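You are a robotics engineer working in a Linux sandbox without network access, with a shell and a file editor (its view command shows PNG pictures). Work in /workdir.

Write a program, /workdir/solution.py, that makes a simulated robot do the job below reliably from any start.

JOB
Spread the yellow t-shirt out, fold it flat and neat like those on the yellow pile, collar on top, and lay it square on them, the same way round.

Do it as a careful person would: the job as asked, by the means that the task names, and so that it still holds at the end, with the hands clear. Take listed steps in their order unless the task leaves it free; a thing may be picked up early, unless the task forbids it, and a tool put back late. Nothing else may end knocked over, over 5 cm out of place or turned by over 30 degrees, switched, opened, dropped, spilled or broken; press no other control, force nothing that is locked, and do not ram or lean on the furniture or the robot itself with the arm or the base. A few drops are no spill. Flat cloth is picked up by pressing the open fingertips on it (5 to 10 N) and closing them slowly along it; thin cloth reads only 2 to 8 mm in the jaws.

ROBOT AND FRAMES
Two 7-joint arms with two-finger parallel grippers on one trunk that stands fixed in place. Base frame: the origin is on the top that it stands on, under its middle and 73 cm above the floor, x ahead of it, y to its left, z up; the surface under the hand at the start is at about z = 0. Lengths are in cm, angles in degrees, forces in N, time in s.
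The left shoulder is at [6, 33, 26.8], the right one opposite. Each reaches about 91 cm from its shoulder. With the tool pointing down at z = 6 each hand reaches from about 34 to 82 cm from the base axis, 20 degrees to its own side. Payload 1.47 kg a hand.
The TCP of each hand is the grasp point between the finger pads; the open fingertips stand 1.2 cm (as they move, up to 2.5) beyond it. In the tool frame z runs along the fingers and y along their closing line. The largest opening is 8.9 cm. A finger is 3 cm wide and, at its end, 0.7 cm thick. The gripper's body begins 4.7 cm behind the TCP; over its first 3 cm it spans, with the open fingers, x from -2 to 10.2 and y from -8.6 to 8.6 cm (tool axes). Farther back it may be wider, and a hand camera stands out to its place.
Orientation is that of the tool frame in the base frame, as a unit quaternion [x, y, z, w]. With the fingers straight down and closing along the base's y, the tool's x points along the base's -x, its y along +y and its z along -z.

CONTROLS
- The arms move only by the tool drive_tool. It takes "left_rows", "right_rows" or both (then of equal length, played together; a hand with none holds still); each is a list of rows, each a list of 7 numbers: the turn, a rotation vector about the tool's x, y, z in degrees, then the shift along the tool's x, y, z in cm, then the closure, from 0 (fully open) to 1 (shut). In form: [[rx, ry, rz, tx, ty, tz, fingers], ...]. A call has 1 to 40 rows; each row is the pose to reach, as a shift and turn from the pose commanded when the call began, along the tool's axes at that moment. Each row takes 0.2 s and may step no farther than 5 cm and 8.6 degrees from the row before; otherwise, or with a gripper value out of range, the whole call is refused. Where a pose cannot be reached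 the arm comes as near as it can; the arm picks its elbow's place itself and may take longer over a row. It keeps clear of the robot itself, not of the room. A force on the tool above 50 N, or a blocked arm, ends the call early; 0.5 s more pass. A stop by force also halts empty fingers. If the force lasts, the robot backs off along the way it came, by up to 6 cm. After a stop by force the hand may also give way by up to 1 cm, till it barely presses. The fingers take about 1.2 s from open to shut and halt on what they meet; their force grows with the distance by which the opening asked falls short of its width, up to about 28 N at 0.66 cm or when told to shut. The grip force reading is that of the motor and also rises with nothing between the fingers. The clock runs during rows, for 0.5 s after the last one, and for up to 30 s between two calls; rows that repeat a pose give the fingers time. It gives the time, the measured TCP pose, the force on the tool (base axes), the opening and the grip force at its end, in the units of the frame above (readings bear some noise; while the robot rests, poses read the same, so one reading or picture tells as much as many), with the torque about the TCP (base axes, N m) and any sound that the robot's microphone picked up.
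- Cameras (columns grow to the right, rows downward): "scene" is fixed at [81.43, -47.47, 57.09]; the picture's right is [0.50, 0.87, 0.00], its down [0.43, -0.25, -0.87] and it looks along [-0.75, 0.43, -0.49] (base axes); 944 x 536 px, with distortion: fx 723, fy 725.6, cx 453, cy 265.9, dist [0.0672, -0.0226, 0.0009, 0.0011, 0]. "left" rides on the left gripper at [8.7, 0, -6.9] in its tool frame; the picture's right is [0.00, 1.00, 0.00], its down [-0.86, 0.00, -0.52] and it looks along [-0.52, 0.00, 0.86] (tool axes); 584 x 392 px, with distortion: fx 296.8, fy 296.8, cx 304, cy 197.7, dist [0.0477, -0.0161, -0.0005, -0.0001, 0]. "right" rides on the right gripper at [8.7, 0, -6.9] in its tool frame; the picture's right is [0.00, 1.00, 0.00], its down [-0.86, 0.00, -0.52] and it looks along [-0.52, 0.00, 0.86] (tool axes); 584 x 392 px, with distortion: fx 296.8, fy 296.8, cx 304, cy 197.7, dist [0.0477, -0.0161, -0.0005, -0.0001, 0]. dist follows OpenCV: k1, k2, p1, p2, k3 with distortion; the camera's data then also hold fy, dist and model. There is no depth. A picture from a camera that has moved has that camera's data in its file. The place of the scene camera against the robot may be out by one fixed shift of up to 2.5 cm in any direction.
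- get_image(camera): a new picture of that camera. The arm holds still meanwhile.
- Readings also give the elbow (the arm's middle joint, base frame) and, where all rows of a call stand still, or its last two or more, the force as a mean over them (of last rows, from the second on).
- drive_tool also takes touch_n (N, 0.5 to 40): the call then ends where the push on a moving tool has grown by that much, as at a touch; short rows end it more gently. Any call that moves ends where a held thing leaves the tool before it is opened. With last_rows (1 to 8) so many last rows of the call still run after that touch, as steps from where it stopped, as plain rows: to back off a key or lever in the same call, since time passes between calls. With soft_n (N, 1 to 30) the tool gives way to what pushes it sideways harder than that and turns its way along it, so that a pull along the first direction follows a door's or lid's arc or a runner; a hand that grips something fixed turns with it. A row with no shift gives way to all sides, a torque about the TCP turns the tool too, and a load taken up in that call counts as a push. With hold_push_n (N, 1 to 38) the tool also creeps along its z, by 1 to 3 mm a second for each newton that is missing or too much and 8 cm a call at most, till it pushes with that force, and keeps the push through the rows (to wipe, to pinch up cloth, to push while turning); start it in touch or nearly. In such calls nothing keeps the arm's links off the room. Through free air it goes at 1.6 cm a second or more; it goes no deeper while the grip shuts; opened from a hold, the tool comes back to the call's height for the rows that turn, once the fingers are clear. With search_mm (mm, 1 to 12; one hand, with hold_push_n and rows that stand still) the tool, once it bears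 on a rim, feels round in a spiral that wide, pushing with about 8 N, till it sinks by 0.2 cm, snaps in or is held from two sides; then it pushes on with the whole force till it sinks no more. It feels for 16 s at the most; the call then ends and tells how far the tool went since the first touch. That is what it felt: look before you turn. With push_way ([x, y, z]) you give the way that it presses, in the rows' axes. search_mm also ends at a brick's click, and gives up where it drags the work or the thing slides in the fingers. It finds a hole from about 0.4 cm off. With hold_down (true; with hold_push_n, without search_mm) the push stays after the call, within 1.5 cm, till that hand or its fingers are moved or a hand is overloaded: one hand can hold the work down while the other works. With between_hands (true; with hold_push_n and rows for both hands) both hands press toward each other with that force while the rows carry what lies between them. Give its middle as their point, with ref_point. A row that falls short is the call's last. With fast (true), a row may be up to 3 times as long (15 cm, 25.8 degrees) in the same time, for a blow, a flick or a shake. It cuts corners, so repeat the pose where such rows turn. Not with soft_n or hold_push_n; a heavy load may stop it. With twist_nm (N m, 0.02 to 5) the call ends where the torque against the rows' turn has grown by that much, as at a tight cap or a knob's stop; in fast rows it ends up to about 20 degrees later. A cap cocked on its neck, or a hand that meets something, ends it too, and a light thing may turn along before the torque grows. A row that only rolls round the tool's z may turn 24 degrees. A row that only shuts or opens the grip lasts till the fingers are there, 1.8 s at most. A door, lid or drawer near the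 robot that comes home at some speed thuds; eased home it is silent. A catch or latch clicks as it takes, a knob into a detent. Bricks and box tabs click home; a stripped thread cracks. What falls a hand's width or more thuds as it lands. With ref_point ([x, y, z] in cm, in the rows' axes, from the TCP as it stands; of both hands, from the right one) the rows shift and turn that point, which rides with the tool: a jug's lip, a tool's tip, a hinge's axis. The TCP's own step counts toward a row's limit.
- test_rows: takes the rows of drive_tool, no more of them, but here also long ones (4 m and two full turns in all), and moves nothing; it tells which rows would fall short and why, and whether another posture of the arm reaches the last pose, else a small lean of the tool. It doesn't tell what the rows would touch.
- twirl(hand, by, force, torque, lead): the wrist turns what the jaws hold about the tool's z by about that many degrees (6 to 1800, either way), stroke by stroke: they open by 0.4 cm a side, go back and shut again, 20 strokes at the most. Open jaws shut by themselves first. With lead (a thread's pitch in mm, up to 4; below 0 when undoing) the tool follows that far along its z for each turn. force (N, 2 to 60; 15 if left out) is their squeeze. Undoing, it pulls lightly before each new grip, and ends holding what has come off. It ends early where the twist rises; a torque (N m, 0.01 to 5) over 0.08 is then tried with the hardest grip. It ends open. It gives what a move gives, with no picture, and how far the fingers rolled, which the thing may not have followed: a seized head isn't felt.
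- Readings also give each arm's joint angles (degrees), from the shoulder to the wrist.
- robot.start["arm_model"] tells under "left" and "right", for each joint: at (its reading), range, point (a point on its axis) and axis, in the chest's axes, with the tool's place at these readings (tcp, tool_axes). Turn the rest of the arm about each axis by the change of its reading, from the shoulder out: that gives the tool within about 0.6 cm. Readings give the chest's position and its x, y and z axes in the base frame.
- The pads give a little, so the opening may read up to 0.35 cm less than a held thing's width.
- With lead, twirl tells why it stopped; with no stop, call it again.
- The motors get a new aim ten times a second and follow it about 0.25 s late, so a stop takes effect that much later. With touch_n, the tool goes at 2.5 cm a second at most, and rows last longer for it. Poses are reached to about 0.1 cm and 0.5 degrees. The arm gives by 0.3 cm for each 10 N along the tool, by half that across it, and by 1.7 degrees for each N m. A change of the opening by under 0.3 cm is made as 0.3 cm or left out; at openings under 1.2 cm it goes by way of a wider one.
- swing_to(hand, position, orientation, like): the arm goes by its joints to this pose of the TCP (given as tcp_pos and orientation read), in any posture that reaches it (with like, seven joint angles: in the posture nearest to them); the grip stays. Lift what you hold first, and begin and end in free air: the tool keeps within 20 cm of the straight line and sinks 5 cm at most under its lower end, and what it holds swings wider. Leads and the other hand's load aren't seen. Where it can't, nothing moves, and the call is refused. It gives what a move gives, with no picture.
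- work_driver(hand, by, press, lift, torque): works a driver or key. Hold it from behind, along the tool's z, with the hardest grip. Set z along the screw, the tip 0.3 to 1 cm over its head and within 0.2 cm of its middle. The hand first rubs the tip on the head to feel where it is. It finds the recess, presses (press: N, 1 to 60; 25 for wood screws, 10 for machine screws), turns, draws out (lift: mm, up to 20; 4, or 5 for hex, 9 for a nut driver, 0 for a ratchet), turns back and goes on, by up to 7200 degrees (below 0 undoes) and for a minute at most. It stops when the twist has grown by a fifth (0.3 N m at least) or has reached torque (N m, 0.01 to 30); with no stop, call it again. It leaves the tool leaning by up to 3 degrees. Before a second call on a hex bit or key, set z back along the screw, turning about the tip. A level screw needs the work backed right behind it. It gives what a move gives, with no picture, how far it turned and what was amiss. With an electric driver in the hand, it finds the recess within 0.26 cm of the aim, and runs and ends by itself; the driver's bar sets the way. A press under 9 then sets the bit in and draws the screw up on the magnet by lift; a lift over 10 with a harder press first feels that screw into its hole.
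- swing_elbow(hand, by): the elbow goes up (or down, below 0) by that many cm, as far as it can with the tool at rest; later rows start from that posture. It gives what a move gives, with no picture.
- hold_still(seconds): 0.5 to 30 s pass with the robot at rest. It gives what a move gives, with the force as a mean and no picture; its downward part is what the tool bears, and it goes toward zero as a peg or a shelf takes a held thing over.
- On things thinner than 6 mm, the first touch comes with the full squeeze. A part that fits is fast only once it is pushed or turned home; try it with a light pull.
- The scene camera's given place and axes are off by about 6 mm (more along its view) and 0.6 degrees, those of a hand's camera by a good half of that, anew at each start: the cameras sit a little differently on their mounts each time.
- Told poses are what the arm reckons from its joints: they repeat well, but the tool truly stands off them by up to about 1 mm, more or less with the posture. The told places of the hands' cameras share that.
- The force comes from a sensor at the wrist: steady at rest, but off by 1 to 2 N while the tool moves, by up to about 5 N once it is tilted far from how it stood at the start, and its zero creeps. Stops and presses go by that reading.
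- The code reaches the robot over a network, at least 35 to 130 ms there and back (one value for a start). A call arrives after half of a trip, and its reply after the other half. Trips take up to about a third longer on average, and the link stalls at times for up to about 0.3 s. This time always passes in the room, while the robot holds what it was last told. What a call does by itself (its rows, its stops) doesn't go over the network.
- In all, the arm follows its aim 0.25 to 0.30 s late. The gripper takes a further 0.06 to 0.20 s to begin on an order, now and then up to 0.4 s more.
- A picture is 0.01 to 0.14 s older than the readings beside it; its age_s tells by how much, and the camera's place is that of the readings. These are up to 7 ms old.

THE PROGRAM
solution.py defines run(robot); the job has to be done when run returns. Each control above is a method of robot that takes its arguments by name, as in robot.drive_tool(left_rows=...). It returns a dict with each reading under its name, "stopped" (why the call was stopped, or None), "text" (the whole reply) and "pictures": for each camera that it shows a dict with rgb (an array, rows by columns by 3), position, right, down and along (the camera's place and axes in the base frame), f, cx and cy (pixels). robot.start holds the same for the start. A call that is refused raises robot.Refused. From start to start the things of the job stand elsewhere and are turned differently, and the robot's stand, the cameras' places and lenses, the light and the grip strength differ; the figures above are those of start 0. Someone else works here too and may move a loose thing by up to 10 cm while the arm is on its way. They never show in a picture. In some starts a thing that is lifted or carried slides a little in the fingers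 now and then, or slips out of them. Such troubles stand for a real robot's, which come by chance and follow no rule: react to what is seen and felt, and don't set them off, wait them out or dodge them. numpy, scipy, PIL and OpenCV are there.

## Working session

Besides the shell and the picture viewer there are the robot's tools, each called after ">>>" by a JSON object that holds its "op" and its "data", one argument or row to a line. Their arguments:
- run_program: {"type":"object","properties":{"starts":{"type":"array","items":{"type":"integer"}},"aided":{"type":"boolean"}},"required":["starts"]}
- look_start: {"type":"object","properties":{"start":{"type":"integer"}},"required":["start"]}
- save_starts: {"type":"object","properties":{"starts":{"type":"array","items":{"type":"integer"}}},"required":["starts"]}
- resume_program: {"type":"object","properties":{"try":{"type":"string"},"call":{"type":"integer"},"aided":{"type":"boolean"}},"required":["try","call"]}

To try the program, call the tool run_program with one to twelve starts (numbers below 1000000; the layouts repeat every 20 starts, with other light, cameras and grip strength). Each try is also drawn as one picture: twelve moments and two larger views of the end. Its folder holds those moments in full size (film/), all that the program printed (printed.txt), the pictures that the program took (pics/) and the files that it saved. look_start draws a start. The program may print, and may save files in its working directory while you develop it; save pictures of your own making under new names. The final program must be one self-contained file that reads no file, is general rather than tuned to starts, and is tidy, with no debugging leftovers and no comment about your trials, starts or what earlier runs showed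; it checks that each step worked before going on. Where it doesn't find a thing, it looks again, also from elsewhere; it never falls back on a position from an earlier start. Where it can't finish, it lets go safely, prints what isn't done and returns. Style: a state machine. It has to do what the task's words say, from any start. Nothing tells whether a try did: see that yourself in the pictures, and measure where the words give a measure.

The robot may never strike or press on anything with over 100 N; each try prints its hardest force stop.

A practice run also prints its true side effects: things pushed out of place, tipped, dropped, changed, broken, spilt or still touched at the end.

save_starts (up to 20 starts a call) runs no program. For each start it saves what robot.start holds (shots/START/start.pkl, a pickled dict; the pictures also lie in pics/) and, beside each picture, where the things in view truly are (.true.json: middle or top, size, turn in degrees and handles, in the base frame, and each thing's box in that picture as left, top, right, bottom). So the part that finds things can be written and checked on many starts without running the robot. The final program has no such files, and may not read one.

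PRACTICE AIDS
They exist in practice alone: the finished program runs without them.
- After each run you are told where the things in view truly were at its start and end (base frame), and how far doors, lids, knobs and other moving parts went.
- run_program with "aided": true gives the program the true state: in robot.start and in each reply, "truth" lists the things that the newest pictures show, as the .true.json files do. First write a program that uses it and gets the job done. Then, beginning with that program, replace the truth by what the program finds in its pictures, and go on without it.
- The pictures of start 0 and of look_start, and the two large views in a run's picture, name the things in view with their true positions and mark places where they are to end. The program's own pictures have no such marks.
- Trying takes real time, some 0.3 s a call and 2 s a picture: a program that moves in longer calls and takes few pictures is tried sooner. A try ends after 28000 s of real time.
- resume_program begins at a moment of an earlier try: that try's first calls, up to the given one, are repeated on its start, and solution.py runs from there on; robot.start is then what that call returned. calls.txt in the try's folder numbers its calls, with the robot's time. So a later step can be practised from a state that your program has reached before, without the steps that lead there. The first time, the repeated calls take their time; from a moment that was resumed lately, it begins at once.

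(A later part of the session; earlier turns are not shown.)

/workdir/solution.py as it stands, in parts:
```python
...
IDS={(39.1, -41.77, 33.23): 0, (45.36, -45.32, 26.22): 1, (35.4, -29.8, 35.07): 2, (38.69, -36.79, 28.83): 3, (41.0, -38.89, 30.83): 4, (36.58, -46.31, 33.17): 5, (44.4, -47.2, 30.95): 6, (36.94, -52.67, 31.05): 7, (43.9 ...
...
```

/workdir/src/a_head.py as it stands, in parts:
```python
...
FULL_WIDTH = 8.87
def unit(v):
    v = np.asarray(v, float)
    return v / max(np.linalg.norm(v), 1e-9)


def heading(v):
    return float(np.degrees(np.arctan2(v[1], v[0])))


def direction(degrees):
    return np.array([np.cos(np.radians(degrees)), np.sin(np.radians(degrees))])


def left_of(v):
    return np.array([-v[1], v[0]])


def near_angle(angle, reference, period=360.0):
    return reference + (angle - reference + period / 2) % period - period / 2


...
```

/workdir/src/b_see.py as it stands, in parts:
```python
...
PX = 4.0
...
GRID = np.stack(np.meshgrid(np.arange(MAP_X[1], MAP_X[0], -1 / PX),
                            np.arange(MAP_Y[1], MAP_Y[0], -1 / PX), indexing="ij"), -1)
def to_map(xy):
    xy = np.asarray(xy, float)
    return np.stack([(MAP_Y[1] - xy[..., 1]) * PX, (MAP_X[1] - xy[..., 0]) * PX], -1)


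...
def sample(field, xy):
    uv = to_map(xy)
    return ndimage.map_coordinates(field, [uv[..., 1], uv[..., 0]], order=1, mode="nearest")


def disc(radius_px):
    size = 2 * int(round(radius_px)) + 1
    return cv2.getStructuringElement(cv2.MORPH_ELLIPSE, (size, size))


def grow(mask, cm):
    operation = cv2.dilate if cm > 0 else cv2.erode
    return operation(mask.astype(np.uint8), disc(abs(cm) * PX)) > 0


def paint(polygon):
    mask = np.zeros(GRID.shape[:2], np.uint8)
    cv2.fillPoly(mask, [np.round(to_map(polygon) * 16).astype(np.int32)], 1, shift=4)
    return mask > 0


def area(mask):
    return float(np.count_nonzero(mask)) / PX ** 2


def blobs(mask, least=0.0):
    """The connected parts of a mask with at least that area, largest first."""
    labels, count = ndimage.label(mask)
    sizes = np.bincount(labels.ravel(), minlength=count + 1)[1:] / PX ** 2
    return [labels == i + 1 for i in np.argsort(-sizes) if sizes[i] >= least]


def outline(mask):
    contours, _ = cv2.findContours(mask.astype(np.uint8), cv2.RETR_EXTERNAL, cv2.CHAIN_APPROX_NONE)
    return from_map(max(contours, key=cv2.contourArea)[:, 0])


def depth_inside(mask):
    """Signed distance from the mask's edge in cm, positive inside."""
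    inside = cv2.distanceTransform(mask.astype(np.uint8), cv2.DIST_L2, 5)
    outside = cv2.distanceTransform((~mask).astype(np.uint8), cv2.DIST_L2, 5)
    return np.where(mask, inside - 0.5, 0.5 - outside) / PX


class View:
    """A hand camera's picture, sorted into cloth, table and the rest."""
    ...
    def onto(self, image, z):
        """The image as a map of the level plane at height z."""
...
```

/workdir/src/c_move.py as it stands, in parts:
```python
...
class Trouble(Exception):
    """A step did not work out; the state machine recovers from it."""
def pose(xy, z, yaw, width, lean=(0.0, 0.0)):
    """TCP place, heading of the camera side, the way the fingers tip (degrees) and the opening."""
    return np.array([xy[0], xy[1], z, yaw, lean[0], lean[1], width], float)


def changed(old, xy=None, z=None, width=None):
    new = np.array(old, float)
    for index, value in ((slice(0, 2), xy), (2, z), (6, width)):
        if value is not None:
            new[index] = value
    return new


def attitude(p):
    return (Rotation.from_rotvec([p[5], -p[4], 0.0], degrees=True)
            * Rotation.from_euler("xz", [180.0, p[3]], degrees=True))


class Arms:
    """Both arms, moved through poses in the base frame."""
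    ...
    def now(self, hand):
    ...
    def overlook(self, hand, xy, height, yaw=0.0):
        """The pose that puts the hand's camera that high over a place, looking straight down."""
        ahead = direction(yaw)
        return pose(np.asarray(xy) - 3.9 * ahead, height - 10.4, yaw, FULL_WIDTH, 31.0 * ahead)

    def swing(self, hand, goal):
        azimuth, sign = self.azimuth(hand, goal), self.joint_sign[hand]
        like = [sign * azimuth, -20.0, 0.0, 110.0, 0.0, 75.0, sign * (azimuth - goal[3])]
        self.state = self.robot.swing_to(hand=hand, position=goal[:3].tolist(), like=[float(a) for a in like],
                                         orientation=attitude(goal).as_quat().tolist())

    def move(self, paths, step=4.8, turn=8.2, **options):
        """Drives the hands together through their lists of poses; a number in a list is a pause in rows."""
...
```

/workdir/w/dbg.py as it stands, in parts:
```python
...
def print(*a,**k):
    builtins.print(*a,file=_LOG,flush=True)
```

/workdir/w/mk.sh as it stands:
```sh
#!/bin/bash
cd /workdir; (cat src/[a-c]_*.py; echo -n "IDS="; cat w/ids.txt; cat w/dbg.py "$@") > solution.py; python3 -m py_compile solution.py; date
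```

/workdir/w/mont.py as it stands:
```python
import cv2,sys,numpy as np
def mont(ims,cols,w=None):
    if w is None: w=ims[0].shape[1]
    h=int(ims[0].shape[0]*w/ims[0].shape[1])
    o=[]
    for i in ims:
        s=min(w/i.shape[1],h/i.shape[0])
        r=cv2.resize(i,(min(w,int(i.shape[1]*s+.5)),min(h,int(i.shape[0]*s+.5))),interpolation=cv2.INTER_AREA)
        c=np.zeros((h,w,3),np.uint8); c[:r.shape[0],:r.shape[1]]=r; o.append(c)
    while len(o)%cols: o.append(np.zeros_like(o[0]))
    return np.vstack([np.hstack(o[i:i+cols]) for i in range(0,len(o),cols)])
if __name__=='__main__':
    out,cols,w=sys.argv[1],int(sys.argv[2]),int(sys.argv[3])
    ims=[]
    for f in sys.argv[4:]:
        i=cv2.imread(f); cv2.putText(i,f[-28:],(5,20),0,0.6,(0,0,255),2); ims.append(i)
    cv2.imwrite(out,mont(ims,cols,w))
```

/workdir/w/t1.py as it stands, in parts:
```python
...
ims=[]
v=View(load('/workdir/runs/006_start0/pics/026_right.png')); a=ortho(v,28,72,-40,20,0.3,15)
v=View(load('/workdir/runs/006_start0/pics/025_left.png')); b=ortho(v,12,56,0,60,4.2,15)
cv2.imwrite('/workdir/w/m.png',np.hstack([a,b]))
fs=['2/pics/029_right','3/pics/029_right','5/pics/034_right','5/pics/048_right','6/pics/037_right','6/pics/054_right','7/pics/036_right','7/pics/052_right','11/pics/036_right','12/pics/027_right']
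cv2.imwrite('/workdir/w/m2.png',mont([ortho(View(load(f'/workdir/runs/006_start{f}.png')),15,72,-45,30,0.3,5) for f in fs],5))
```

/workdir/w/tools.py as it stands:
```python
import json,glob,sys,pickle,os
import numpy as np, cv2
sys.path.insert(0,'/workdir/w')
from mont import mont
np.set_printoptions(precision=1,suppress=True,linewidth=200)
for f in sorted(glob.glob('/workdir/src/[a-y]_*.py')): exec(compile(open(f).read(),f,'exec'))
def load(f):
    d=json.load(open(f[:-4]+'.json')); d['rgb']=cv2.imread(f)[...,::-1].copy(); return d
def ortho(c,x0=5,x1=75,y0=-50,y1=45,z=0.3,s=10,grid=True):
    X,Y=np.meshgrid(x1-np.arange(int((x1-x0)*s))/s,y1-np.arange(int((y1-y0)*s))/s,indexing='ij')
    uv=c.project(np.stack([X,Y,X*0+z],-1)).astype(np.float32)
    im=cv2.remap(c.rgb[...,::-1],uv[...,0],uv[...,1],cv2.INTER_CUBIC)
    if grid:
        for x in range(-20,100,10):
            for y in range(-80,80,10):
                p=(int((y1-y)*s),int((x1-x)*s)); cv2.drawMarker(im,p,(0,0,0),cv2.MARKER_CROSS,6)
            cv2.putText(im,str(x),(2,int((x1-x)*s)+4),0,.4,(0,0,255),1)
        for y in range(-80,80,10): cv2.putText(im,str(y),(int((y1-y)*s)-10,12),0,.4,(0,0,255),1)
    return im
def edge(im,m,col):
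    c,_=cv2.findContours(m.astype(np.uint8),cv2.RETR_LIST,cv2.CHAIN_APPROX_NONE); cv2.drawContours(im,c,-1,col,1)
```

```bash
cd /workdir/w; python3 - <<'E'
import pickle,numpy as np
s=pickle.load(open('/workdir/shots/0/start.pkl','rb'))
m=s['arm_model']
for h in ('left','right'):
    print(h,{k:(np.round(v,1).tolist() if k in('range','point','axis','at') else v) for k,v in m[h].items()})
E
cat kin.py | head -60; cat mock.py | head -70; grep -h "out of reach" /workdir/runs/006_start2/log.txt | head -2 | cut -c1-600
```

```text
left {'at': [35.5, 12.3, 7.4, 92.6, -1.5, 75.2, -137.0], 'range': [[-175.0, 175.0], [-116.0, 118.0], [-175.0, 175.0], [-3.0, 181.0], [-175.0, 175.0], [-95.0, 178.0], [-175.0, 175.0]], 'point': [[6.0, 33.0, 0.0], [6.0, 33.0, 0.0], [11.1, 29.4, 28.6], [14.8, 25.9, 27.5], [40.6, 2.0, 26.2], [40.6, 2.0, 26.2], [46.1, -3.2, 16.5]], 'axis': [[0.0, 0.0, -1.0], [0.6, 0.8, 0.0], [-0.2, 0.1, -1.0], [0.7, 0.7, -0.0], [-0.7, 0.7, 0.3], [0.7, 0.7, -0.0], [0.0, 0.0, 1.0]], 'slides': [False, False, False, False, False, False, False], 'tcp': [46.09, -3.2, 1.55], 'tool_axes': [[-1.0, 0.0026, 0.0018], [0.0026, 1.0, -0.0008], [-0.0019, -0.0008, -1.0]]}
right {'at': [-60.2, -33.5, 33.5, 124.4, 17.8, 84.9, 147.0], 'range': [[-175.0, 175.0], [-116.0, 118.0], [-175.0, 175.0], [-3.0, 181.0], [-175.0, 175.0], [-95.0, 178.0], [-175.0, 175.0]], 'point': [[6.0, -33.0, 0.0], [6.0, -33.0, 0.0], [-2.0, -19.0, 24.4], [2.3, -20.7, 26.8], [32.7, -37.6, 31.1], [32.7, -37.6, 31.1], [39.1, -41.8, 21.4]], 'axis': [[0.0, 0.0, 1.0], [0.9, 0.5, 0.0], [-0.3, 0.5, 0.8], [0.5, 0.8, -0.3], [0.8, -0.5, -0.1], [0.5, 0.8, 0.0], [-0.0, 0.0, -1.0]], 'slides': [False, False, False, False, False, False, False], 'tcp': [39.1, -41.77, 6.42], 'tool_axes': [[-1.0, -0.0003, 0.0006], [-0.0003, 1.0, 0.0004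], [-0.0006, 0.0004, -1.0]]}
class Kin:
    def __init__(s,start,h):
        m=start['arm_model'][h]; c=np.array(start['chest position'])
        s.q0=np.radians(m['at']); s.lim=np.radians(m['range'])
        s.pt=np.array(m['point'])+c; s.ax=np.array(m['axis']); s.ax/=np.linalg.norm(s.ax,axis=1)[:,None]
        s.tcp=np.array(m['tcp'])+c; s.R=Rot.from_matrix(np.array(m['tool_axes']).T).as_matrix()
        s.sign=np.sign(s.ax[0,2])
    def fk(s,q):
        R=np.eye(3); t=np.zeros(3); P=[]; A=[]
        for p,a,d in zip(s.pt,s.ax,q-s.q0):
            P.append(R@p+t); A.append(R@a)
            r=cv2.Rodrigues(a*d)[0]
            t=t+R@(p-r@p); R=R@r
        return R@s.tcp+t,R@s.R,np.array(P),np.array(A)
    def ik(s,p,rot,q=None,iters=60):
        Rt=rot.as_matrix(); p=np.array(p,float)
        if q is None:
            az=np.arctan2(p[1]-s.pt[0,1],p[0]-s.pt[0,0]); yaw=np.arctan2(Rt[0,1],-Rt[1,1])
            d=(az-yaw+np.pi)%(2*np.pi)-np.pi
            q=np.array([az*s.sign,0,0,1.5,0,1.5,d*s.sign])
        q=np.array(q,float)
        for i in range(iters):
            t,R,P,A=s.fk(q)
            e=np.r_[(p-t)/30,cv2.Rodrigues(Rt@R.T)[0].ravel()]
            J=np.vstack([np.cross(A,t-P).T/30,A.T])
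            Ji=J.T@np.linalg.inv(J@J.T+2e-3*np.eye(6))
            z=np.zeros(7); z[2]=-0.3*q[2]*(i<iters-10)
            dq=Ji@e+z-Ji@(J@z)
            dq*=min(1,0.4/max(np.abs(dq).max(),1e-9))
            q=np.clip(q+dq,s.lim[:,0]+.03,s.lim[:,1]-.03)
        t,R,P,A=s.fk(q)
        return q,np.linalg.norm(p-t)+np.degrees(np.linalg.norm(cv2.Rodrigues(Rt@R.T)[0]))/3
def swing(b,h,p,r):
    if not hasattr(b,'kin'): b.kin={x:Kin(b.r.start,x) for x in SIDES}
    q,e=b.kin[h].ik(p,r)
    if e>.5: print('ik err',e)
    b.swing(h,p,r,like=[float(v) for v in np.degrees(q)]); b.log('swing'); b.joints()
def tipdepth(w):
    return 1.2+5.5*np.sqrt(1-((w/2-0.89)/5.5)**2)-4.204
def pinch_rows(xy,r,w,z=-0.1,n=5,hold=2):
    out=[]
    for k in range(1,n+1):
        ww=w*(1-k/n); out.append(([xy[0],xy[1],z+tipdepth(max(ww,0.4))],r,1-ww/8.87,1))
    out.append((None,None,1,hold))
    return out
import sys,json,pickle,numpy as np,cv2
sys.path.insert(0,'/workdir/w')
from L import Kin,Cam,Rot
class Refused(Exception): pass
class Mock:
    Refused=Refused
    def __init__(s,sid,aided=True,polys=None):
        s.start=pickle.load(open(f'/workdir/shots/{sid}/start.pkl','rb'))
        s.things=json.load(open(f'/workdir/shots/{sid}/pics/000_scene.true.json'))['things']
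        if aided: s.start['truth']=s.things
        s.aided=aided
        s.S={k:v for k,v in s.start.items() if k not in('pictures','arm_model')}
        s.kin={h:Kin(s.start,h) for h in('left','right')}
        s.q={h:np.radians(s.S[h+'_joint angles']) for h in s.kin}
        s.polys=polys; s.hook=None
    def out(s):
        o=dict(s.S); o['stopped']=None; o['text']=''; o['pictures']={}; return o
    def setp(s,h,p,r,fresh=False):
        q,e=s.kin[h].ik(p,r,None if fresh else s.q[h],60 if fresh else 25); s.q[h]=q
        if e>.6: print('   !!unreachable',h,np.round(p,1),round(e,1),np.degrees(q).round())
        s.S[h+'_tcp_pos']=np.round(p,2).tolist(); s.S[h+'_orientation']=r.as_quat().tolist(); s.S[h+'_joint angles']=np.degrees(q).round(1).tolist()
    def body(s,h):
        t,R,P,A=s.kin[h].fk(s.q[h]); L=lambda a,b,r,n=5:[(a+(b-a)*u,r) for u in np.linspace(0,1,n)]
        return L(P[0]*[1,1,0],P[1],6)+L(P[1],P[3],5.5)+L(P[3],P[4],5)+L(P[6],t-R[:,2]*9,4.8)+L(t-R[:,2]*7-R[:,1]*4,t-R[:,2]*7+R[:,1]*4,3,3)+[(t+R[:,0]*8.7-R[:,2]*7.5,2.2),(t,2)]
    def check(s):
        a,b=s.body('left'),s.body('right')
        g=min(np.linalg.norm(p-q)-r-w for p,r in a for q,w in b)
        if g<2: print('   !!arms close',round(g,1),s.S['left_tcp_pos'],s.S['right_tcp_pos'])
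        for B in (a,b):
            g=min(np.linalg.norm(p-q)-r-w for p,r in B[:5] for q,w in B[15:])
            if g<1: print('   !!self close',round(g,1),B[-1][0].round(1))
    def swing_to(s,hand,position,orientation,like=None):
        s.setp(hand,np.array(position),Rot.from_quat(orientation),True); s.S['clock']+=3; s.check(); return s.out()
    def hold_still(s,seconds): s.S['clock']+=seconds; return s.out()
    def drive_tool(s,left_rows=None,right_rows=None,fast=False,touch_n=None,**kw):
        R={h:r for h,r in(('left',left_rows),('right',right_rows)) if r}
        assert len({len(r) for r in R.values()})==1
        base={h:(np.array(s.S[h+'_tcp_pos']),Rot.from_quat(s.S[h+'_orientation'])) for h in R}
        prev={h:np.zeros(7) for h in R}; n=len(next(iter(R.values()))); assert n<=40
        for i in range(n):
            for h in R:
                r=np.array(R[h][i]); k=3 if fast else 1; assert 0<=r[6]<=1
                if np.linalg.norm(r[3:6]-prev[h][3:6])>5*k or np.degrees((Rot.from_rotvec(prev[h][:3],degrees=True).inv()*Rot.from_rotvec(r[:3],degrees=True)).magnitude())>8.6*k: raise Refused(f'step {h} {i} {r} {prev[h]}')
                prev[h]=r; s.setp(h,base[h][0]+base[h][1].apply(r[3:6]),base[h][1]*Rot.from_rotvec(r[:3],degrees=True))
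                s.S[h+'_grip_width']=max(.35,round(8.87*(1-r[6]),2))
            s.S['clock']=round(s.S['clock']+.2,1); s.check()
            if touch_n and len(R)==2 and np.linalg.norm(np.subtract(s.S['left_tcp_pos'],s.S['right_tcp_pos']))>48:
                o=s.out(); o['stopped']='touch'; return o
        s.S['clock']=round(s.S['clock']+.5,1)
        return s.out()
    def get_image(s,camera):
        d=dict(s.start['pictures'][camera])
        if camera!='scene':
            r=Rot.from_quat(s.S[camera+'_orientation'])
            d.update(position=np.array(s.S[camera+'_tcp_pos'])+r.apply([8.7,0,-6.9]),right=r.apply([0,1,0]),down=r.apply([-.857,0,-.516]),along=r.apply([-.516,0,.857]))
            c=Cam(d); im=np.zeros_like(d['rgb']); im[:]=(170,120,80)
            def fill(P,z,col):
                P=np.array(P,float); Q=np.vstack([np.linspace(a,b,20) for a,b in zip(P,np.roll(P,-1,0))])
                cv2.fillPoly(im,[np.clip(c.px(np.c_[Q,np.full(len(Q),z)]),-5000,5000).astype(np.int32)],col)
            T={t['name']:t for t in s.things[::-1]}; cx,cy,_=T['gift candle']['centre']
            fill([(cx-66,cy-36),(cx+16,cy-36),(cx+16,cy+84),(cx-66,cy+84)],0,(110,150,200))
            for n in('gift candle','gift candle tin','candle tin lid'):
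                fill([np.array(T[n]['centre'][:2])+3*np.array([np.cos(a),np.sin(a)]) for a in np.arange(0,6.2,.5)],1,(200,110,60))
            p=T['folded yellow t-shirt']; a=np.radians(p['yaw']+90); u=np.array([np.cos(a),np.sin(a)]); w=np.array([-u[1],u[0]])
            fill([np.array(p['centre'][:2])+i*11*u+j*9*w for i,j in((1,1),(1,-1),(-1,-1),(-1,1))],4,(225,195,70))
            for P in (s.hook(s) if s.hook else [np.array(T['yellow t-shirt']['corners'])[:,:2]]): fill(P,.4,(225,195,70))
            d['rgb']=im
        o=s.out(); o['pictures']={camera:d}; return o
if __name__=='__main__':
    G={}; exec(compile(open('/workdir/solution.py').read(),'solution.py','exec'),G)
  #11 drive6 t=24.8 R=184 |l [55.08, -21.78, 13.15] F[-8.8, 34.8, 4.4] w4.05 q3=36 q7=-26 |r [54.86, -33.5, 17.92] F[8.0, -35.0, -4.9] w0.71 q3=-19 q7=78 left hand out of reach, approached as far as the arm can: row 6 (row 6: the arm is stretched; short by 1.8 cm and 6.0 degrees)
  #12 drive4 t=25.6 R=192 |l [55.1, -21.77, 13.17] F[-9.1, 34.8, 4.3] w4.05 q3=36 q7=-26 |r [54.87, -33.48, 17.94] F[8.4, -34.9, -4.6] w0.71 q3=-19 q7=78 left hand out of reach, approached as far as the arm can: row 1 (row 1: the arm would meet the other arm; short by 4.7 cm and 4.0 degrees)
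```

```bash
cd /workdir/w; cat > k1.py <<'E'
def probe(A,name,goals,n=12):
    call={}
    for h,(a,b) in goals.items():
        s=A.now(h); back=attitude(s).inv()
        call[h+'_rows']=[[*(back*attitude(p)).as_rotvec(degrees=True).tolist(),*back.apply(p[:3]-s[:3]).tolist(),float(1-p[6]/FULL_WIDTH)] for p in np.linspace(a,b,n)]
    r=A.robot.test_rows(**call)
    if name=='first': print(r)
    print(name,'->',r['text'][:330].replace('\n',' / '))
def run(robot):
    A=Arms(robot); sid=IDS[tuple(robot.start['right_tcp_pos'])]
    A.swing('left',A.overlook('left',(42,22),55)); A.swing('right',A.overlook('right',(42,-16),55))
    P=lambda x,y,yaw,z=12,lean=(0,0),w=4:pose((x,y),z,yaw,w,lean)
    def go(l,r):
        ok=A.move({'left':l,'right':r},step=10,turn=20,fast=True)
        if not ok: print('go failed',A.state['text'][-300:])
    if sid==0:
        for x in (22,45,62):
            for yl,yr,ln in ((90,-90,0),(90,-90,10),(0,0,0)):
                l,r=P(x,-8+13,yl,lean=(0,-ln)),P(x,-8-13,yr,lean=(0,ln)); go(l,r)
                probe(A,f'side x{x} yaw{yl} lean{ln} gap 26..4 by 2',{'left':(l,changed(l,xy=(x,-6))),'right':(r,changed(r,xy=(x,-10)))})
    if sid==4:
        go(P(45,20,0),P(45,-20,0))
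        for yaw in (0,-90,90):
            for ln in (0,15):
                r=P(32,-28,yaw,lean=(-ln,0),z=3); go(P(45,20,0),changed(r,z=12)); 
                probe(A,f'radius yaw{yaw} lean{ln} x 32..10 by 2',{'right':(r,changed(r,xy=(10,-28)))})
        go(P(40,50,0),P(45,0,0))
        for yaw in (0,-60,90):
            r=P(30,17.7,yaw,z=7); go(P(40,55,0,30),changed(r,z=14))
            probe(A,f'pile right yaw{yaw} x 30..8 by 2',{'right':(r,changed(r,xy=(8,17.7)))})
        go(P(40,55,0,30),P(45,-25,0))
        for yaw,ln in ((-100,0),(-100,20),(0,0)):
            l=P(30,17.7,yaw,z=7,lean=(-ln*.4,ln*.9)); go(changed(l,z=14),P(45,-25,0))
            probe(A,f'pile left yaw{yaw} lean{ln} x 30..8 by 2',{'left':(l,changed(l,xy=(8,17.7)))})
    if sid==14:
        for ln in (0,15):
          for yl,yr in ((0,0),(-90,-90),(90,-90)):
            r=P(57,-31,yr); l=P(26,-6,yl,lean=(0,-ln)); go(P(40,20,0),r); go(l,r)
            probe(A,f'rightflap yaws{yl},{yr} lean{ln} y -6..-39 by 3',{'left':(l,changed(l,xy=(26,-39))),'right':(r,r)})
        go(P(40,20,0),P(45,-20,0)); go(P(40,60,0,30),P(45,0,0))
        for yaw in (0,-80,90):
            r=P(36,30,yaw,z=7,lean=(5,12)); go(P(35,65,0,30),changed(r,z=14))
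            probe(A,f'pile right yaw{yaw} x 36..14 by 2',{'right':(changed(r,xy=(36,37.8)),changed(r,xy=(14,37.8)))})
        go(P(35,65,0,30),P(45,-25,0))
        for yaw,ln in ((-90,0),(-90,20),(90,20)):
            l=P(36,37.8,yaw,z=7,lean=(-ln,0)); go(changed(l,z=14),P(45,-25,0))
            probe(A,f'pile left yaw{yaw} lean{ln} x 36..14 by 2',{'left':(l,changed(l,xy=(14,37.8)))})
E
./mk.sh k1.py 2>&1 || true; ./mk.sh w/k1.py
```

```text
cat: k1.py: No such file or directory
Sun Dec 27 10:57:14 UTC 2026
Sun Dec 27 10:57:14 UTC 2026
```

>>> {"op": "run_program", "data": {
  "starts": [0,4,14],
  "aided": true
}}

```text
start 0: the program ran to its end; ended at 20 s after 20 calls; force stops 0; side effects: none; picture: runs/007_start0/film.png
truly, at the start (base frame, cm): yellow t-shirt middle [29.6, -20.0, 2.8], its own corners (two of the hem, then the upper outer ends) [[25.3, -22.8, 0.2], [27.6, -17.1, 0.2], [23.9, -14.9, 1.0], [30.8, -26.7, 0.1]], the middle of its top edge [35.6, -18.2, 1.5], 21% lying open; candle tin lid middle [38.0, -44.0, 0.7], turned -90.0 degrees; gift candle tin middle [47.0, -44.0, 2.3], turned -90.0 degrees; gift candle middle [56.0, -44.0, 1.8], turned -90.0 degrees; leaf cloth middle [28.4, -61.2, 2.1], its own corners [[18.5, -60.0, 1.0], [27.3, -57.9, 0.1], [43.9, -54.9, 1.0], [28.4, -72.2, 0.2]], 28% lying open; folded yellow t-shirt middle [30.4, 26.4, 3.1], turned -82.0 degrees; folded yellow t-shirt middle [30.6, 26.1, 1.0], turned -84.0 degrees; pink gift tray middle [58.0, -62.5, 1.5], turned -90.0 degrees
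truly, at the end (base frame, cm): yellow t-shirt middle [29.6, -20.0, 2.8], its own corners (two of the hem, then the upper outer ends) [[25.3, -22.8, 0.2], [27.6, -17.1, 0.2], [23.9, -14.9, 1.0], [30.8, -26.7, 0.1]], the middle of its top edge [35.6, -18.2, 1.5], 21% lying open; gift candle middle [56.0, -44.0, 1.8], turned -90.0 degrees; gift candle tin middle [47.0, -44.0, 2.3], turned -90.0 degrees; candle tin lid middle [38.0, -44.0, 0.7], turned -90.0 degrees; folded yellow t-shirt middle [30.4, 26.4, 3.1], turned -82.0 degrees; folded yellow t-shirt middle [30.6, 26.1, 1.0], turned -84.0 degrees

start 4: the program ran to its end; ended at 37 s after 29 calls; force stops 0; side effects: none; picture: runs/007_start4/film.png
truly, at the start (base frame, cm): yellow t-shirt middle [27.0, -12.8, 2.8], its own corners (two of the hem, then the upper outer ends) [[23.3, -16.4, 0.2], [24.5, -10.4, 0.2], [20.4, -9.0, 1.0], [29.5, -19.3, 0.1]], the middle of its top edge [32.5, -10.0, 1.5], 20% lying open; gift candle middle [46.0, -44.0, 1.8], turned -90.0 degrees; gift candle tin middle [37.0, -44.0, 2.3], turned -90.0 degrees; candle tin lid middle [28.0, -44.0, 0.7], turned -90.0 degrees; pink gift tray middle [48.0, -62.5, 1.5], turned -90.0 degrees; folded yellow t-shirt middle [22.7, 15.5, 3.1], turned -101.0 degrees; folded yellow t-shirt middle [22.3, 14.4, 1.0], turned -104.0 degrees; leaf cloth middle [18.4, -61.2, 2.1], its own corners [[8.5, -60.0, 1.0], [17.3, -57.9, 0.1], [33.9, -54.9, 1.0], [18.4, -72.2, 0.2]], 28% lying open
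truly, at the end (base frame, cm): yellow t-shirt middle [27.0, -12.8, 2.8], its own corners (two of the hem, then the upper outer ends) [[23.3, -16.4, 0.2], [24.5, -10.4, 0.2], [20.4, -9.0, 1.0], [29.5, -19.3, 0.1]], the middle of its top edge [32.5, -10.0, 1.5], 20% lying open; folded yellow t-shirt middle [22.7, 15.5, 3.1], turned -101.0 degrees; folded yellow t-shirt middle [22.3, 14.4, 1.0], turned -104.0 degrees; gift candle middle [46.0, -44.0, 1.8], turned -90.0 degrees; gift candle tin middle [37.0, -44.0, 2.3], turned -90.0 degrees; candle tin lid middle [28.0, -44.0, 0.7], turned -90.0 degrees

start 14: the program ran to its end; ended at 54 s after 35 calls; force stops 0; side effects: none; picture: runs/007_start14/film.png
truly, at the start (base frame, cm): yellow t-shirt middle [30.4, -2.8, 2.8], its own corners (two of the hem, then the upper outer ends) [[26.2, -5.7, 0.2], [28.4, 0.1, 0.2], [24.6, 2.2, 1.0], [31.8, -9.5, 0.1]], the middle of its top edge [36.4, -0.9, 1.6], 20% lying open; folded yellow t-shirt middle [29.4, 37.8, 3.1], turned -90.0 degrees; candle tin lid middle [38.0, -34.0, 0.7], turned -90.0 degrees; folded yellow t-shirt middle [29.3, 36.9, 1.0], turned -93.0 degrees; gift candle tin middle [47.0, -34.0, 2.3], turned -90.0 degrees; gift candle middle [56.0, -34.0, 1.8], turned -90.0 degrees
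truly, at the end (base frame, cm): yellow t-shirt middle [30.4, -2.8, 2.8], its own corners (two of the hem, then the upper outer ends) [[26.2, -5.7, 0.2], [28.4, 0.1, 0.2], [24.6, 2.2, 1.0], [31.8, -9.5, 0.1]], the middle of its top edge [36.4, -0.9, 1.6], 20% lying open; folded yellow t-shirt middle [29.4, 37.8, 3.1], turned -90.0 degrees; gift candle tin middle [47.0, -34.0, 2.3], turned -90.0 degrees; folded yellow t-shirt middle [29.3, 36.9, 1.0], turned -93.0 degrees; candle tin lid middle [38.0, -34.0, 0.7], turned -90.0 degrees; gift candle middle [56.0, -34.0, 1.8], turned -90.0 degrees; pink gift tray middle [58.0, -52.5, 1.5], turned -90.0 degrees; leaf cloth middle [28.4, -51.2, 2.1], its own corners [[18.5, -50.0, 1.0], [27.3, -47.9, 0.1], [43.9, -44.9, 1.0], [28.4, -62.2, 0.2]], 28% lying open
```

```bash
cd /workdir; cat runs/007_start{0,4,14}/log.txt | cut -c1-330
```

```text
side x22 yaw90 lean0 gap 26..4 by 2 -> every row is in reach
side x22 yaw90 lean10 gap 26..4 by 2 -> every row is in reach
side x22 yaw0 lean0 gap 26..4 by 2 -> every row is in reach
side x45 yaw90 lean0 gap 26..4 by 2 -> every row is in reach
side x45 yaw90 lean10 gap 26..4 by 2 -> every row is in reach
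side x45 yaw0 lean0 gap 26..4 by 2 -> every row is in reach
side x62 yaw90 lean0 gap 26..4 by 2 -> every row is in reach
side x62 yaw90 lean10 gap 26..4 by 2 -> every row is in reach
side x62 yaw0 lean0 gap 26..4 by 2 -> every row is in reach
radius yaw0 lean0 x 32..10 by 2 -> right hand would fall short: row 6, 7, 8, 9, 10, 11, 12 (row 6: joint 4 at its end (1 is at the shoulder); short by 1.0 cm and 0.0 degrees; no clear posture reaches the last pose from here)
radius yaw0 lean15 x 32..10 by 2 -> right hand would fall short: row 9, 10, 11, 12 (row 9: the arm would meet the robot's body; short by 0.5 cm and 0.0 degrees; no clear posture reaches the last pose from here)
radius yaw-90 lean0 x 32..10 by 2 -> right hand would fall short: row 6, 7, 8, 9, 10, 11, 12 (row 6: joint 4 at its end (1 is at the shoulder); short by 1.0 cm and 0.0 degrees; no clear posture reaches the last pose from here)
radius yaw-90 lean15 x 32..10 by 2 -> right hand would fall short: row 8, 9, 10, 11, 12 (row 8: the arm would meet the robot's body; short by 1.5 cm and 0.0 degrees; no clear posture reaches the last pose from here)
radius yaw90 lean0 x 32..10 by 2 -> right hand would fall short: row 6, 7, 8, 9, 10, 11, 12 (row 6: joint 4 at its end (1 is at the shoulder); short by 0.8 cm and 0.0 degrees; no clear posture reaches the last pose from here)
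radius yaw90 lean15 x 32..10 by 2 -> right hand would fall short: row 9, 10, 11, 12 (row 9: the arm would meet the robot's body; short by 2.0 cm and 0.0 degrees; no clear posture reaches the last pose from here)
pile right yaw0 x 30..8 by 2 -> right hand would fall short: row 11, 12 (row 11: the arm would meet the other arm; short by 0.5 cm and 0.0 degrees; no clear posture reaches the last pose from here; it does with the tool turned by [15.0, 0.0, 0.0] degrees about the base axes)
pile right yaw-60 x 30..8 by 2 -> right hand would fall short: row 11, 12 (row 11: the arm would meet the other arm; short by 0.5 cm and 0.0 degrees; no clear posture reaches the last pose from here; it does with the tool turned by [7.0, -13.0, 0.0] degrees about the base axes)
pile right yaw90 x 30..8 by 2 -> right hand would fall short: row 10, 11, 12 (row 10: the arm would meet the robot's body; short by 0.4 cm and 0.0 degrees; no clear posture reaches the last pose from here; it does with the tool turned by [11.0, 11.0, 0.0] degrees about the base axes)
pile left yaw-100 lean0 x 30..8 by 2 -> left hand would fall short: row 12 (row 12: joint 2, 4 at its end (1 is at the shoulder); short by 2.0 cm and 0.0 degrees; another posture of the arm reaches the last pose)
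pile left yaw-100 lean20 x 30..8 by 2 -> every row is in reach
pile left yaw0 lean0 x 30..8 by 2 -> left hand would fall short: row 12 (row 12: joint 2, 4 at its end (1 is at the shoulder); short by 2.1 cm and 0.0 degrees; another posture of the arm reaches the last pose)
rightflap yaws0,0 lean0 y -6..-39 by 3 -> left hand would fall short: row 12 (row 12: the arm is stretched; short by 3.2 cm and 0.0 degrees; no clear posture reaches the last pose from here; it does with the tool turned by [-30.0, 0.0, 0.0] degrees about the base axes)
rightflap yaws-90,-90 lean0 y -6..-39 by 3 -> left hand would fall short: row 12 (row 12: the arm is stretched; short by 3.1 cm and 0.0 degrees; no clear posture reaches the last pose from here; it does with the tool turned by [-30.0, 0.0, 0.0] degrees about the base axes)
rightflap yaws90,-90 lean0 y -6..-39 by 3 -> left hand would fall short: row 12 (row 12: the arm is stretched; short by 3.1 cm and 0.0 degrees; no clear posture reaches the last pose from here; it does with the tool turned by [-30.0, 0.0, 0.0] degrees about the base axes)
rightflap yaws0,0 lean15 y -6..-39 by 3 -> every row is in reach
rightflap yaws-90,-90 lean15 y -6..-39 by 3 -> every row is in reach
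rightflap yaws90,-90 lean15 y -6..-39 by 3 -> every row is in reach
pile right yaw0 x 36..14 by 2 -> right hand would fall short: row 9, 10, 11, 12 (row 9: the arm would meet the other arm; short by 0.7 cm and 0.0 degrees; no clear posture reaches the last pose from here)
pile right yaw-80 x 36..14 by 2 -> right hand would fall short: row 9, 10, 11, 12 (row 9: the arm would meet the other arm; short by 1.9 cm and 0.0 degrees; no clear posture reaches the last pose from here)
pile right yaw90 x 36..14 by 2 -> right hand would fall short: row 10, 11, 12 (row 10: the arm would meet the other arm; short by 2.0 cm and 0.0 degrees; no clear posture reaches the last pose from here)
pile left yaw-90 lean0 x 36..14 by 2 -> left hand would fall short: row 9, 10, 11, 12 (row 9: joint 2, 4 at its end (1 is at the shoulder); short by 1.1 cm and 0.0 degrees; no clear posture reaches the last pose from here)
pile left yaw-90 lean20 x 36..14 by 2 -> left hand would fall short: row 11, 12 (row 11: the arm would meet the robot's body; short by 1.0 cm and 0.0 degrees; no clear posture reaches the last pose from here)
pile left yaw90 lean20 x 36..14 by 2 -> left hand would fall short: row 11, 12 (row 11: the arm would meet the robot's body; short by 1.0 cm and 0.0 degrees; no clear posture reaches the last pose from here)
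```

```bash
cd /workdir; git init -q . 2>/dev/null; mv src/c_move.py src/d_move.py; sed -i 's/\[a-c\]_/[a-y]_/' w/mk.sh; cat > src/c_shape.py <<'E'
# ---------------------------------------------------------------- shapes

class Frame:
    """A place and a heading on the table; a runs toward the collar, b to its left."""

    def __init__(self, origin, angle):
        self.origin = np.array(origin, float)
        self.angle = near_angle(float(angle), 0.0)
        self.axes = np.array([direction(angle), direction(angle + 90)])

    def at(self, ab):
        return self.origin + np.asarray(ab, float) @ self.axes

    def local(self, xy):
        return (np.asarray(xy, float) - self.origin) @ self.axes.T


def mirrored(half):
    half = np.array(half, float)
    return np.vstack([half, (half * [1, -1])[-2:0:-1]])


def rim_points(polygon, spacing=1.0):
    """Points along a counter-clockwise polygon, and their outward normals."""
    points, normals = [], []
    for a, b in zip(polygon, np.roll(polygon, -1, 0)):
        count = max(1, int(round(np.linalg.norm(b - a) / spacing)))
        points += [a + (b - a) * (k + 0.5) / count for k in range(count)]
        normals += [-left_of(unit(b - a))] * count
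    return np.array(points), np.array(normals)


HALF_LENGTH, HALF_WIDTH = 22.0, 16.15
SHIRT = mirrored([[20.4, 0], [20.8, 2.6], [22, 4.85], [20.7, 6.3], [18.1, 13.4], [14.8, 19.5], [10.5, 25.1],
                  [2.8, 19.5], [4.6, HALF_WIDTH], [-HALF_LENGTH, HALF_WIDTH], [-HALF_LENGTH, 0]])
SHIRT_AREA = cv2.contourArea(SHIRT.astype(np.float32))


class Fit(Frame):
    """The pose in which a polygon's rim follows the most of a silhouette's edge."""

    def __init__(self, mask, polygon, angles=range(0, 360, 6)):
        self.mask, self.polygon = mask, polygon
        self.depth = depth_inside(mask)
        self.points, self.normals = rim_points(polygon)
        guesses = sorted((self._slide(angle) for angle in angles), reverse=True)[:10]
        super().__init__(*max((self._refine(*guess[1:]) for guess in guesses), key=self._score))
        self.follows = self._follows(self)
        self.share = float(self.follows.mean())
        self.inside = paint(self.at(polygon))

    def _slide(self, angle):
        step, half = int(PX), 38
        axes = Frame((0, 0), angle).axes
        kernel = np.zeros((2 * half + 1, 2 * half + 1), np.float32)
        cv2.fillPoly(kernel, [np.round(half - (self.polygon @ axes)[:, ::-1]).astype(np.int32)], 0.04)
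        for sign in (1, -1):
            cells = np.round(half - (self.points - 1.5 * sign * self.normals) @ axes).astype(int)
            np.add.at(kernel, (cells[:, 0], cells[:, 1]), sign)
        coarse = np.clip(0.5 + self.depth[::step, ::step] / 2, 0, 1).astype(np.float32)
        score = cv2.filter2D(coarse, -1, kernel, borderType=cv2.BORDER_CONSTANT)
        row, column = np.unravel_index(np.argmax(score), score.shape)
        return float(score[row, column]), *GRID[row * step, column * step], angle

    def _refine(self, x, y, angle):
        p = np.array([x, y, angle], float)
        for scale in (1.5, 0.6):
            p = optimize.least_squares(lambda q: sample(self.depth, Frame(q[:2], q[2]).at(self.points)), p,
                                       loss="arctan", f_scale=scale, x_scale=[1, 1, 3], max_nfev=15).x
        return p[:2], p[2]

    def _follows(self, frame):
        inner = sample(self.depth, frame.at(self.points - 1.2 * self.normals))
        outer = sample(self.depth, frame.at(self.points + 1.2 * self.normals))
        return (inner > 0) & (outer < 0) & (inner - outer > 1.4)

    def _score(self, placing):
        frame = Frame(*placing)
        return self._follows(frame).sum() - 0.2 * area(self.mask & ~grow(paint(frame.at(self.polygon)), 1.0))

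    def true_near(self, ab, radius=5.0):
        """The share of the rim round a point of the polygon that lies where it should."""
        return float(self.follows[np.linalg.norm(self.points - ab, axis=1) < radius].mean())
E
cat > w/t3.py <<'E'
from tools import *
import time
def cloth(v,z=0.4):
    keep=(GRID[...,0]<71)&(GRID[...,1]>-40.5)&~((GRID[...,1]>14)&(GRID[...,0]<44))
    m=v.onto(~v.table&v.clear,z)&keep; y=v.onto(v.yellow,z)
    m=grow(grow(ndimage.binary_fill_holes(m),-0.25),0.25)
    return max(blobs(m,10),key=lambda b:area(b&y))
def show(v,m,F):
    im=v.onto(v.rgb,0.4)[...,::-1].copy(); edge(im,m,(255,0,0))
    for p,f in zip(F.at(F.points),F.follows): cv2.circle(im,tuple(to_map(p).astype(int)),1,(0,160,0) if f else (0,0,255),-1)
    cv2.putText(im,f'{F.share:.2f} a{area(m)/SHIRT_AREA:.2f}',(90,60),0,.6,(0,0,0),2)
    return im[35:310,80:440]
if __name__=='__main__':
    ims=[]
    for f in ['0/pics/026_right','7/pics/036_right','12/pics/027_right','2/pics/029_right']:
        v=View(load(f'/workdir/runs/006_start{f}.png')); m=cloth(v); t=time.time(); F=Fit(m,SHIRT); print(time.time()-t,F.origin,F.angle)
        ims.append(show(v,m,F))
    cv2.imwrite('/workdir/w/m.png',mont(ims,4))
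E
cd w; python3 t3.py
```

```text
0.5991842746734619 [57.3 -9.6] -76.29405867982973
0.6268367767333984 [49.9 -9.3] 108.34223157432314
0.6196002960205078 [ 66.8 -20.9] 93.11314334760567
0.5971148014068604 [ 49.  -19.5] -101.18881997026455
```

View /workdir/w/m.png

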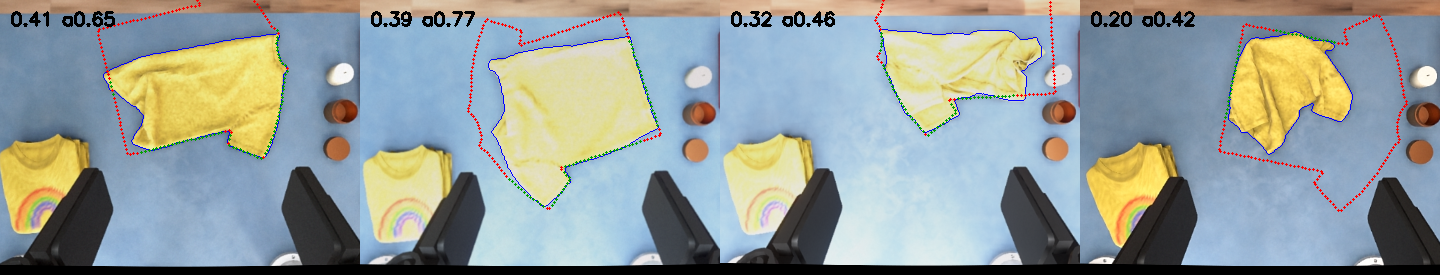

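```bash
cd /workdir; python3 - <<'E'
s=open('src/c_shape.py').read()
s=s.replace('''SHIRT_AREA =''','''PACKET = mirrored([[9.6, 0], [10, 2.6], [11.1, 4.85], [9.8, 6.3], [8.7, 9.1], [-10.4, 8.4], [-10.4, 0]])
PILE_TOP = 4.0
SHIRT_AREA =''')
s+='''

def sharpest_tip(mask, allowed):
    """The most pointed place on a silhouette's edge for which allowed(points) holds."""
    edge = outline(mask)
    kernel = disc(3 * PX).astype(np.float32)
    fullness = sample(cv2.filter2D(mask.astype(np.float32), -1, kernel / kernel.sum()), edge)
    return edge[np.argmin(fullness + ~allowed(edge))]


def pointing(mask, tip):
    """The heading in which a tip of a silhouette points."""
    return heading(tip - GRID[mask & (np.linalg.norm(GRID - tip, axis=-1) < 4.5)].mean(0))


'''
open('src/c_shape.py','w').write(s)
E
cat > src/e_table.py <<'E'
# ---------------------------------------------------------------- the table

class Table:
    """What lies on the table, as seen from above by the hands' cameras."""

    def __init__(self, robot_feet):
        self.feet = np.any([np.linalg.norm(GRID - foot, axis=-1) < 7.5 for foot in robot_feet], axis=0)
        self.top = self.things = self.pile = self.shirt = None

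    def _merge(self, views, name, z):
        merged = np.zeros(GRID.shape[:2], bool)
        for view in reversed(views):
            merged = np.where(view.onto(view.clear, z), view.onto(getattr(view, name), z), merged)
        return merged

    def see(self, views, z=0.4):
        """Takes in the views, of which the first counts most."""
        seen, bare = self._merge(views, "clear", z), self._merge(views, "table", z)
        self.yellow = self._merge(views, "yellow", z)
        self.print = [self._merge(views, colour, z) for colour in ("red", "green", "violet")]
        if self.top is None:
            self._find_top(self._merge(views, "table", 0.0))
        solid = grow(grow(seen & ~bare & grow(self.top, -0.7) & ~self.feet, -0.25), 0.25)
        if self.pile is None:
            self._find_pile(solid, views[-1])
        covered = grow(self.things, 0.5)
        parts = blobs(ndimage.binary_fill_holes(solid) & ~covered, 2.0)
        self.shirt = max(parts, key=lambda part: area(part & self.yellow), default=None)
        if self.shirt is None or area(self.shirt & self.yellow) < 80:
            self.shirt = None
            raise Trouble("the t-shirt is not in view")
        self.things = solid & (self.things | ~grow(self.shirt, 1.5)) & ~self.shirt
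        self.things = np.any(blobs(self.things, 4.0), axis=0)
        on_pile = grow(paint(self.pile.at(PACKET)), 1.0)
        self.room_to_pile = -depth_inside(on_pile)
        self.room_to_things = -depth_inside((self.things & ~grow(on_pile, 4.0)) | self.feet)

    def _find_top(self, bare):
        parts = blobs(grow(bare, -0.75), 1000.0)
        if not parts:
            raise Trouble("the table is not in view")
        hull = cv2.convexHull(outline(grow(parts[0], 0.75)).astype(np.float32))[:, 0]
        self.top = paint(hull)
        self.room_to_edge = depth_inside(self.top)
        self.far_edge = float(GRID[..., 0][self.top & (np.abs(GRID[..., 1]) < 5)].max())

    def _find_pile(self, solid, view):
        parts = [part for part in blobs(solid, 100.0) if area(part & self.yellow) > 0.4 * area(part)]
        fits = [(fit_packet(view, GRID[part].mean(0), PILE_TOP), part) for part in parts]
        fits = [(fit, part) for fit, part in fits if fit and fit.share > 0.45]
        if not fits:
            raise Trouble("the yellow pile is not in view")
        self.pile, self.things = max(fits, key=lambda pair: pair[0].share)

    def front_up(self):
        """Whether the rainbow shows on the shirt."""
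        inner = grow(self.shirt, -1.0)
        return sum(area(colour & inner) > 2.0 for colour in self.print) >= 2

    def room(self, xy, pile_margin=0.0, edge_margin=0.0):
        return np.minimum(np.minimum(sample(self.room_to_things, xy), sample(self.room_to_pile, xy) - pile_margin),
                          sample(self.room_to_edge, xy) - edge_margin)

    def best_place(self, worth, angles):
        """The frame on the table that is worth most; worth(at, angle) rates all places at once."""
        places = GRID[::4, ::4][self.top[::4, ::4]]
        best = []
        for angle in angles:
            axes = Frame((0, 0), angle).axes
            values = worth(lambda ab: places[:, None] + np.atleast_2d(ab) @ axes, angle)
            best.append((values.max(), *places[np.argmax(values)], angle))
        _, x, y, angle = max(best)
        return Frame((x, y), angle)


def cloth_near(view, place, z):
    """The silhouette of the yellow cloth that lies nearest to a place."""
    coloured = view.yellow | view.red | view.green | view.violet
    cloth = ndimage.binary_fill_holes(grow(grow(view.onto(coloured, z), 0.5), -0.5))
    parts = blobs(grow(grow(cloth, -0.5), 0.5), 60.0)
    return min(parts, key=lambda part: np.linalg.norm(GRID[part] - place, axis=1).min(), default=None)


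def fit_packet(view, place, z):
    """The pose of a folded shirt with its print up; the print lies toward the fold."""
    mask = cloth_near(view, place, z)
    if mask is None:
        return None
    rainbow = view.onto(view.green | view.violet, z) & grow(mask, -1.0)
    if area(rainbow) < 4.0:
        return None
    angle = heading(GRID[mask].mean(0) - GRID[rainbow].mean(0))
    return Fit(mask, PACKET, angle + np.arange(-24, 25, 4))


E
cat > w/t4.py <<'E'
from tools import *
import time
ims=[]
for s in (0,2,3,5,6,7,11,12):
    d=f'/workdir/runs/006_start{s}/pics/'
    V=[View(load(d+'005_right.png')),View(load(d+'004_left.png'))]
    T=Table([(6,33),(6,-33),(0,0)]); t=time.time(); T.see(V)
    tr=max((x for x in json.load(open(f'/workdir/shots/{s}/pics/000_scene.true.json'))['things'] if x['name'].startswith('folded')),key=lambda x:x['centre'][2])
    print(s,round(time.time()-t,1),T.pile.origin-tr['centre'][:2],round(T.pile.angle-tr['yaw']-90,1),round(T.pile.share,2),T.far_edge,area(T.shirt),T.front_up())
    im=V[0].onto(V[0].rgb,.4)[...,::-1].copy(); edge(im,T.shirt,(255,0,0)); edge(im,T.things,(0,0,255)); edge(im,T.top,(0,0,0)); edge(im,T.pile.inside,(0,160,0)); ims.append(im)
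cv2.imwrite('m.png',mont(ims,4,450))
E
cd w; python3 t4.py
```

```text
0 2.2 [0.1 0. ] 0.5 1.0 72.25 327.8125 False
2 1.8 [-0.2  0.1] 0.0 1.0 71.5 330.4375 False
3 2.1 [-0.2  0. ] 0.1 1.0 72.0 318.5 False
5 2.2 [-0. -0.] 1.3 0.97 71.75 320.875 False
6 2.1 [ 0.3 -0.5] 0.2 0.96 71.5 324.625 False
7 2.2 [0.2 0.1] 0.4 0.96 71.5 307.4375 False
11 1.9 [0.1 0.6] 0.1 0.92 71.75 325.4375 FalseTraceback (most recent call last):
  File "/workdir/w/t4.py", line 7, in <module>
    T=Table([(6,33),(6,-33),(0,0)]); t=time.time(); T.see(V)
                                                    ~~~~~^^^
  File "/workdir/src/e_table.py", line 25, in see
    self._find_pile(solid, views[-1])
    ~~~~~~~~~~~~~~~^^^^^^^^^^^^^^^^^^
  File "/workdir/src/e_table.py", line 52, in _find_pile
    raise Trouble("the yellow pile is not in view")
tools.Trouble: the yellow pile is not in view
```

View /workdir/w/m.png

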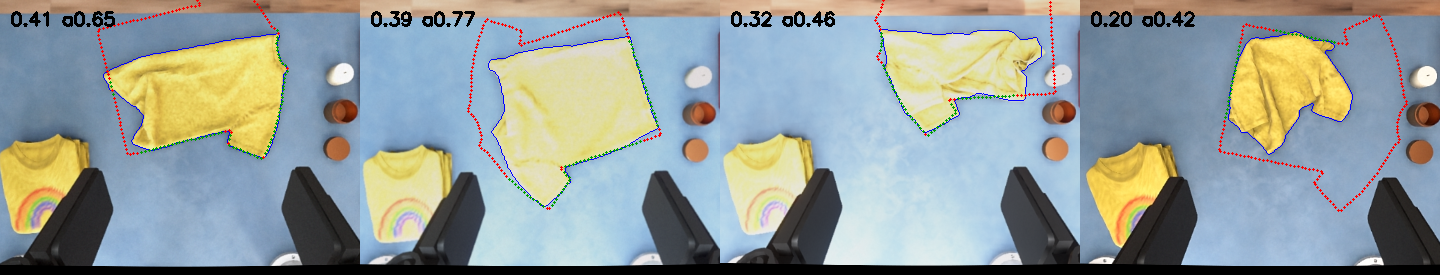

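```bash
cd /workdir/w; cat > t5.py <<'E'
from tools import *
ims=[]
for s in (12,7,11):
    v=View(load(f'/workdir/runs/006_start{s}/pics/004_left.png'))
    im=v.rgb[...,::-1].copy(); c=np.zeros_like(im)
    for m,col in ((v.table,(120,60,0)),(v.yellow,(0,200,200)),(v.red,(0,0,255)),(v.green,(0,255,0)),(v.violet,(255,0,255))): c[m]=col
    ims+= [cv2.resize(i[180:392,150:420],None,fx=2,fy=2,interpolation=0) for i in (im,c)]
    if s==12: print(v.rgb[300:360:3,283])
cv2.imwrite('m.png',mont(ims,6,300))
E
python3 t5.py | tr '\n' ' '
```

```text
[[250 229 255]  [252 212 252]  [244 199 245]  [251 218 246]  [255 233 246]  [255 237 247]  [252 231 244]  [254 241 249]  [255 255 255]  [255 255 252]  [254 254 253]  [237 254 255]  [211 244 254]  [221 255 255]  [220 252 254]  [228 255 255]  [231 255 255]  [231 255 255]  [230 253 254]  [231 255 255]] 
```

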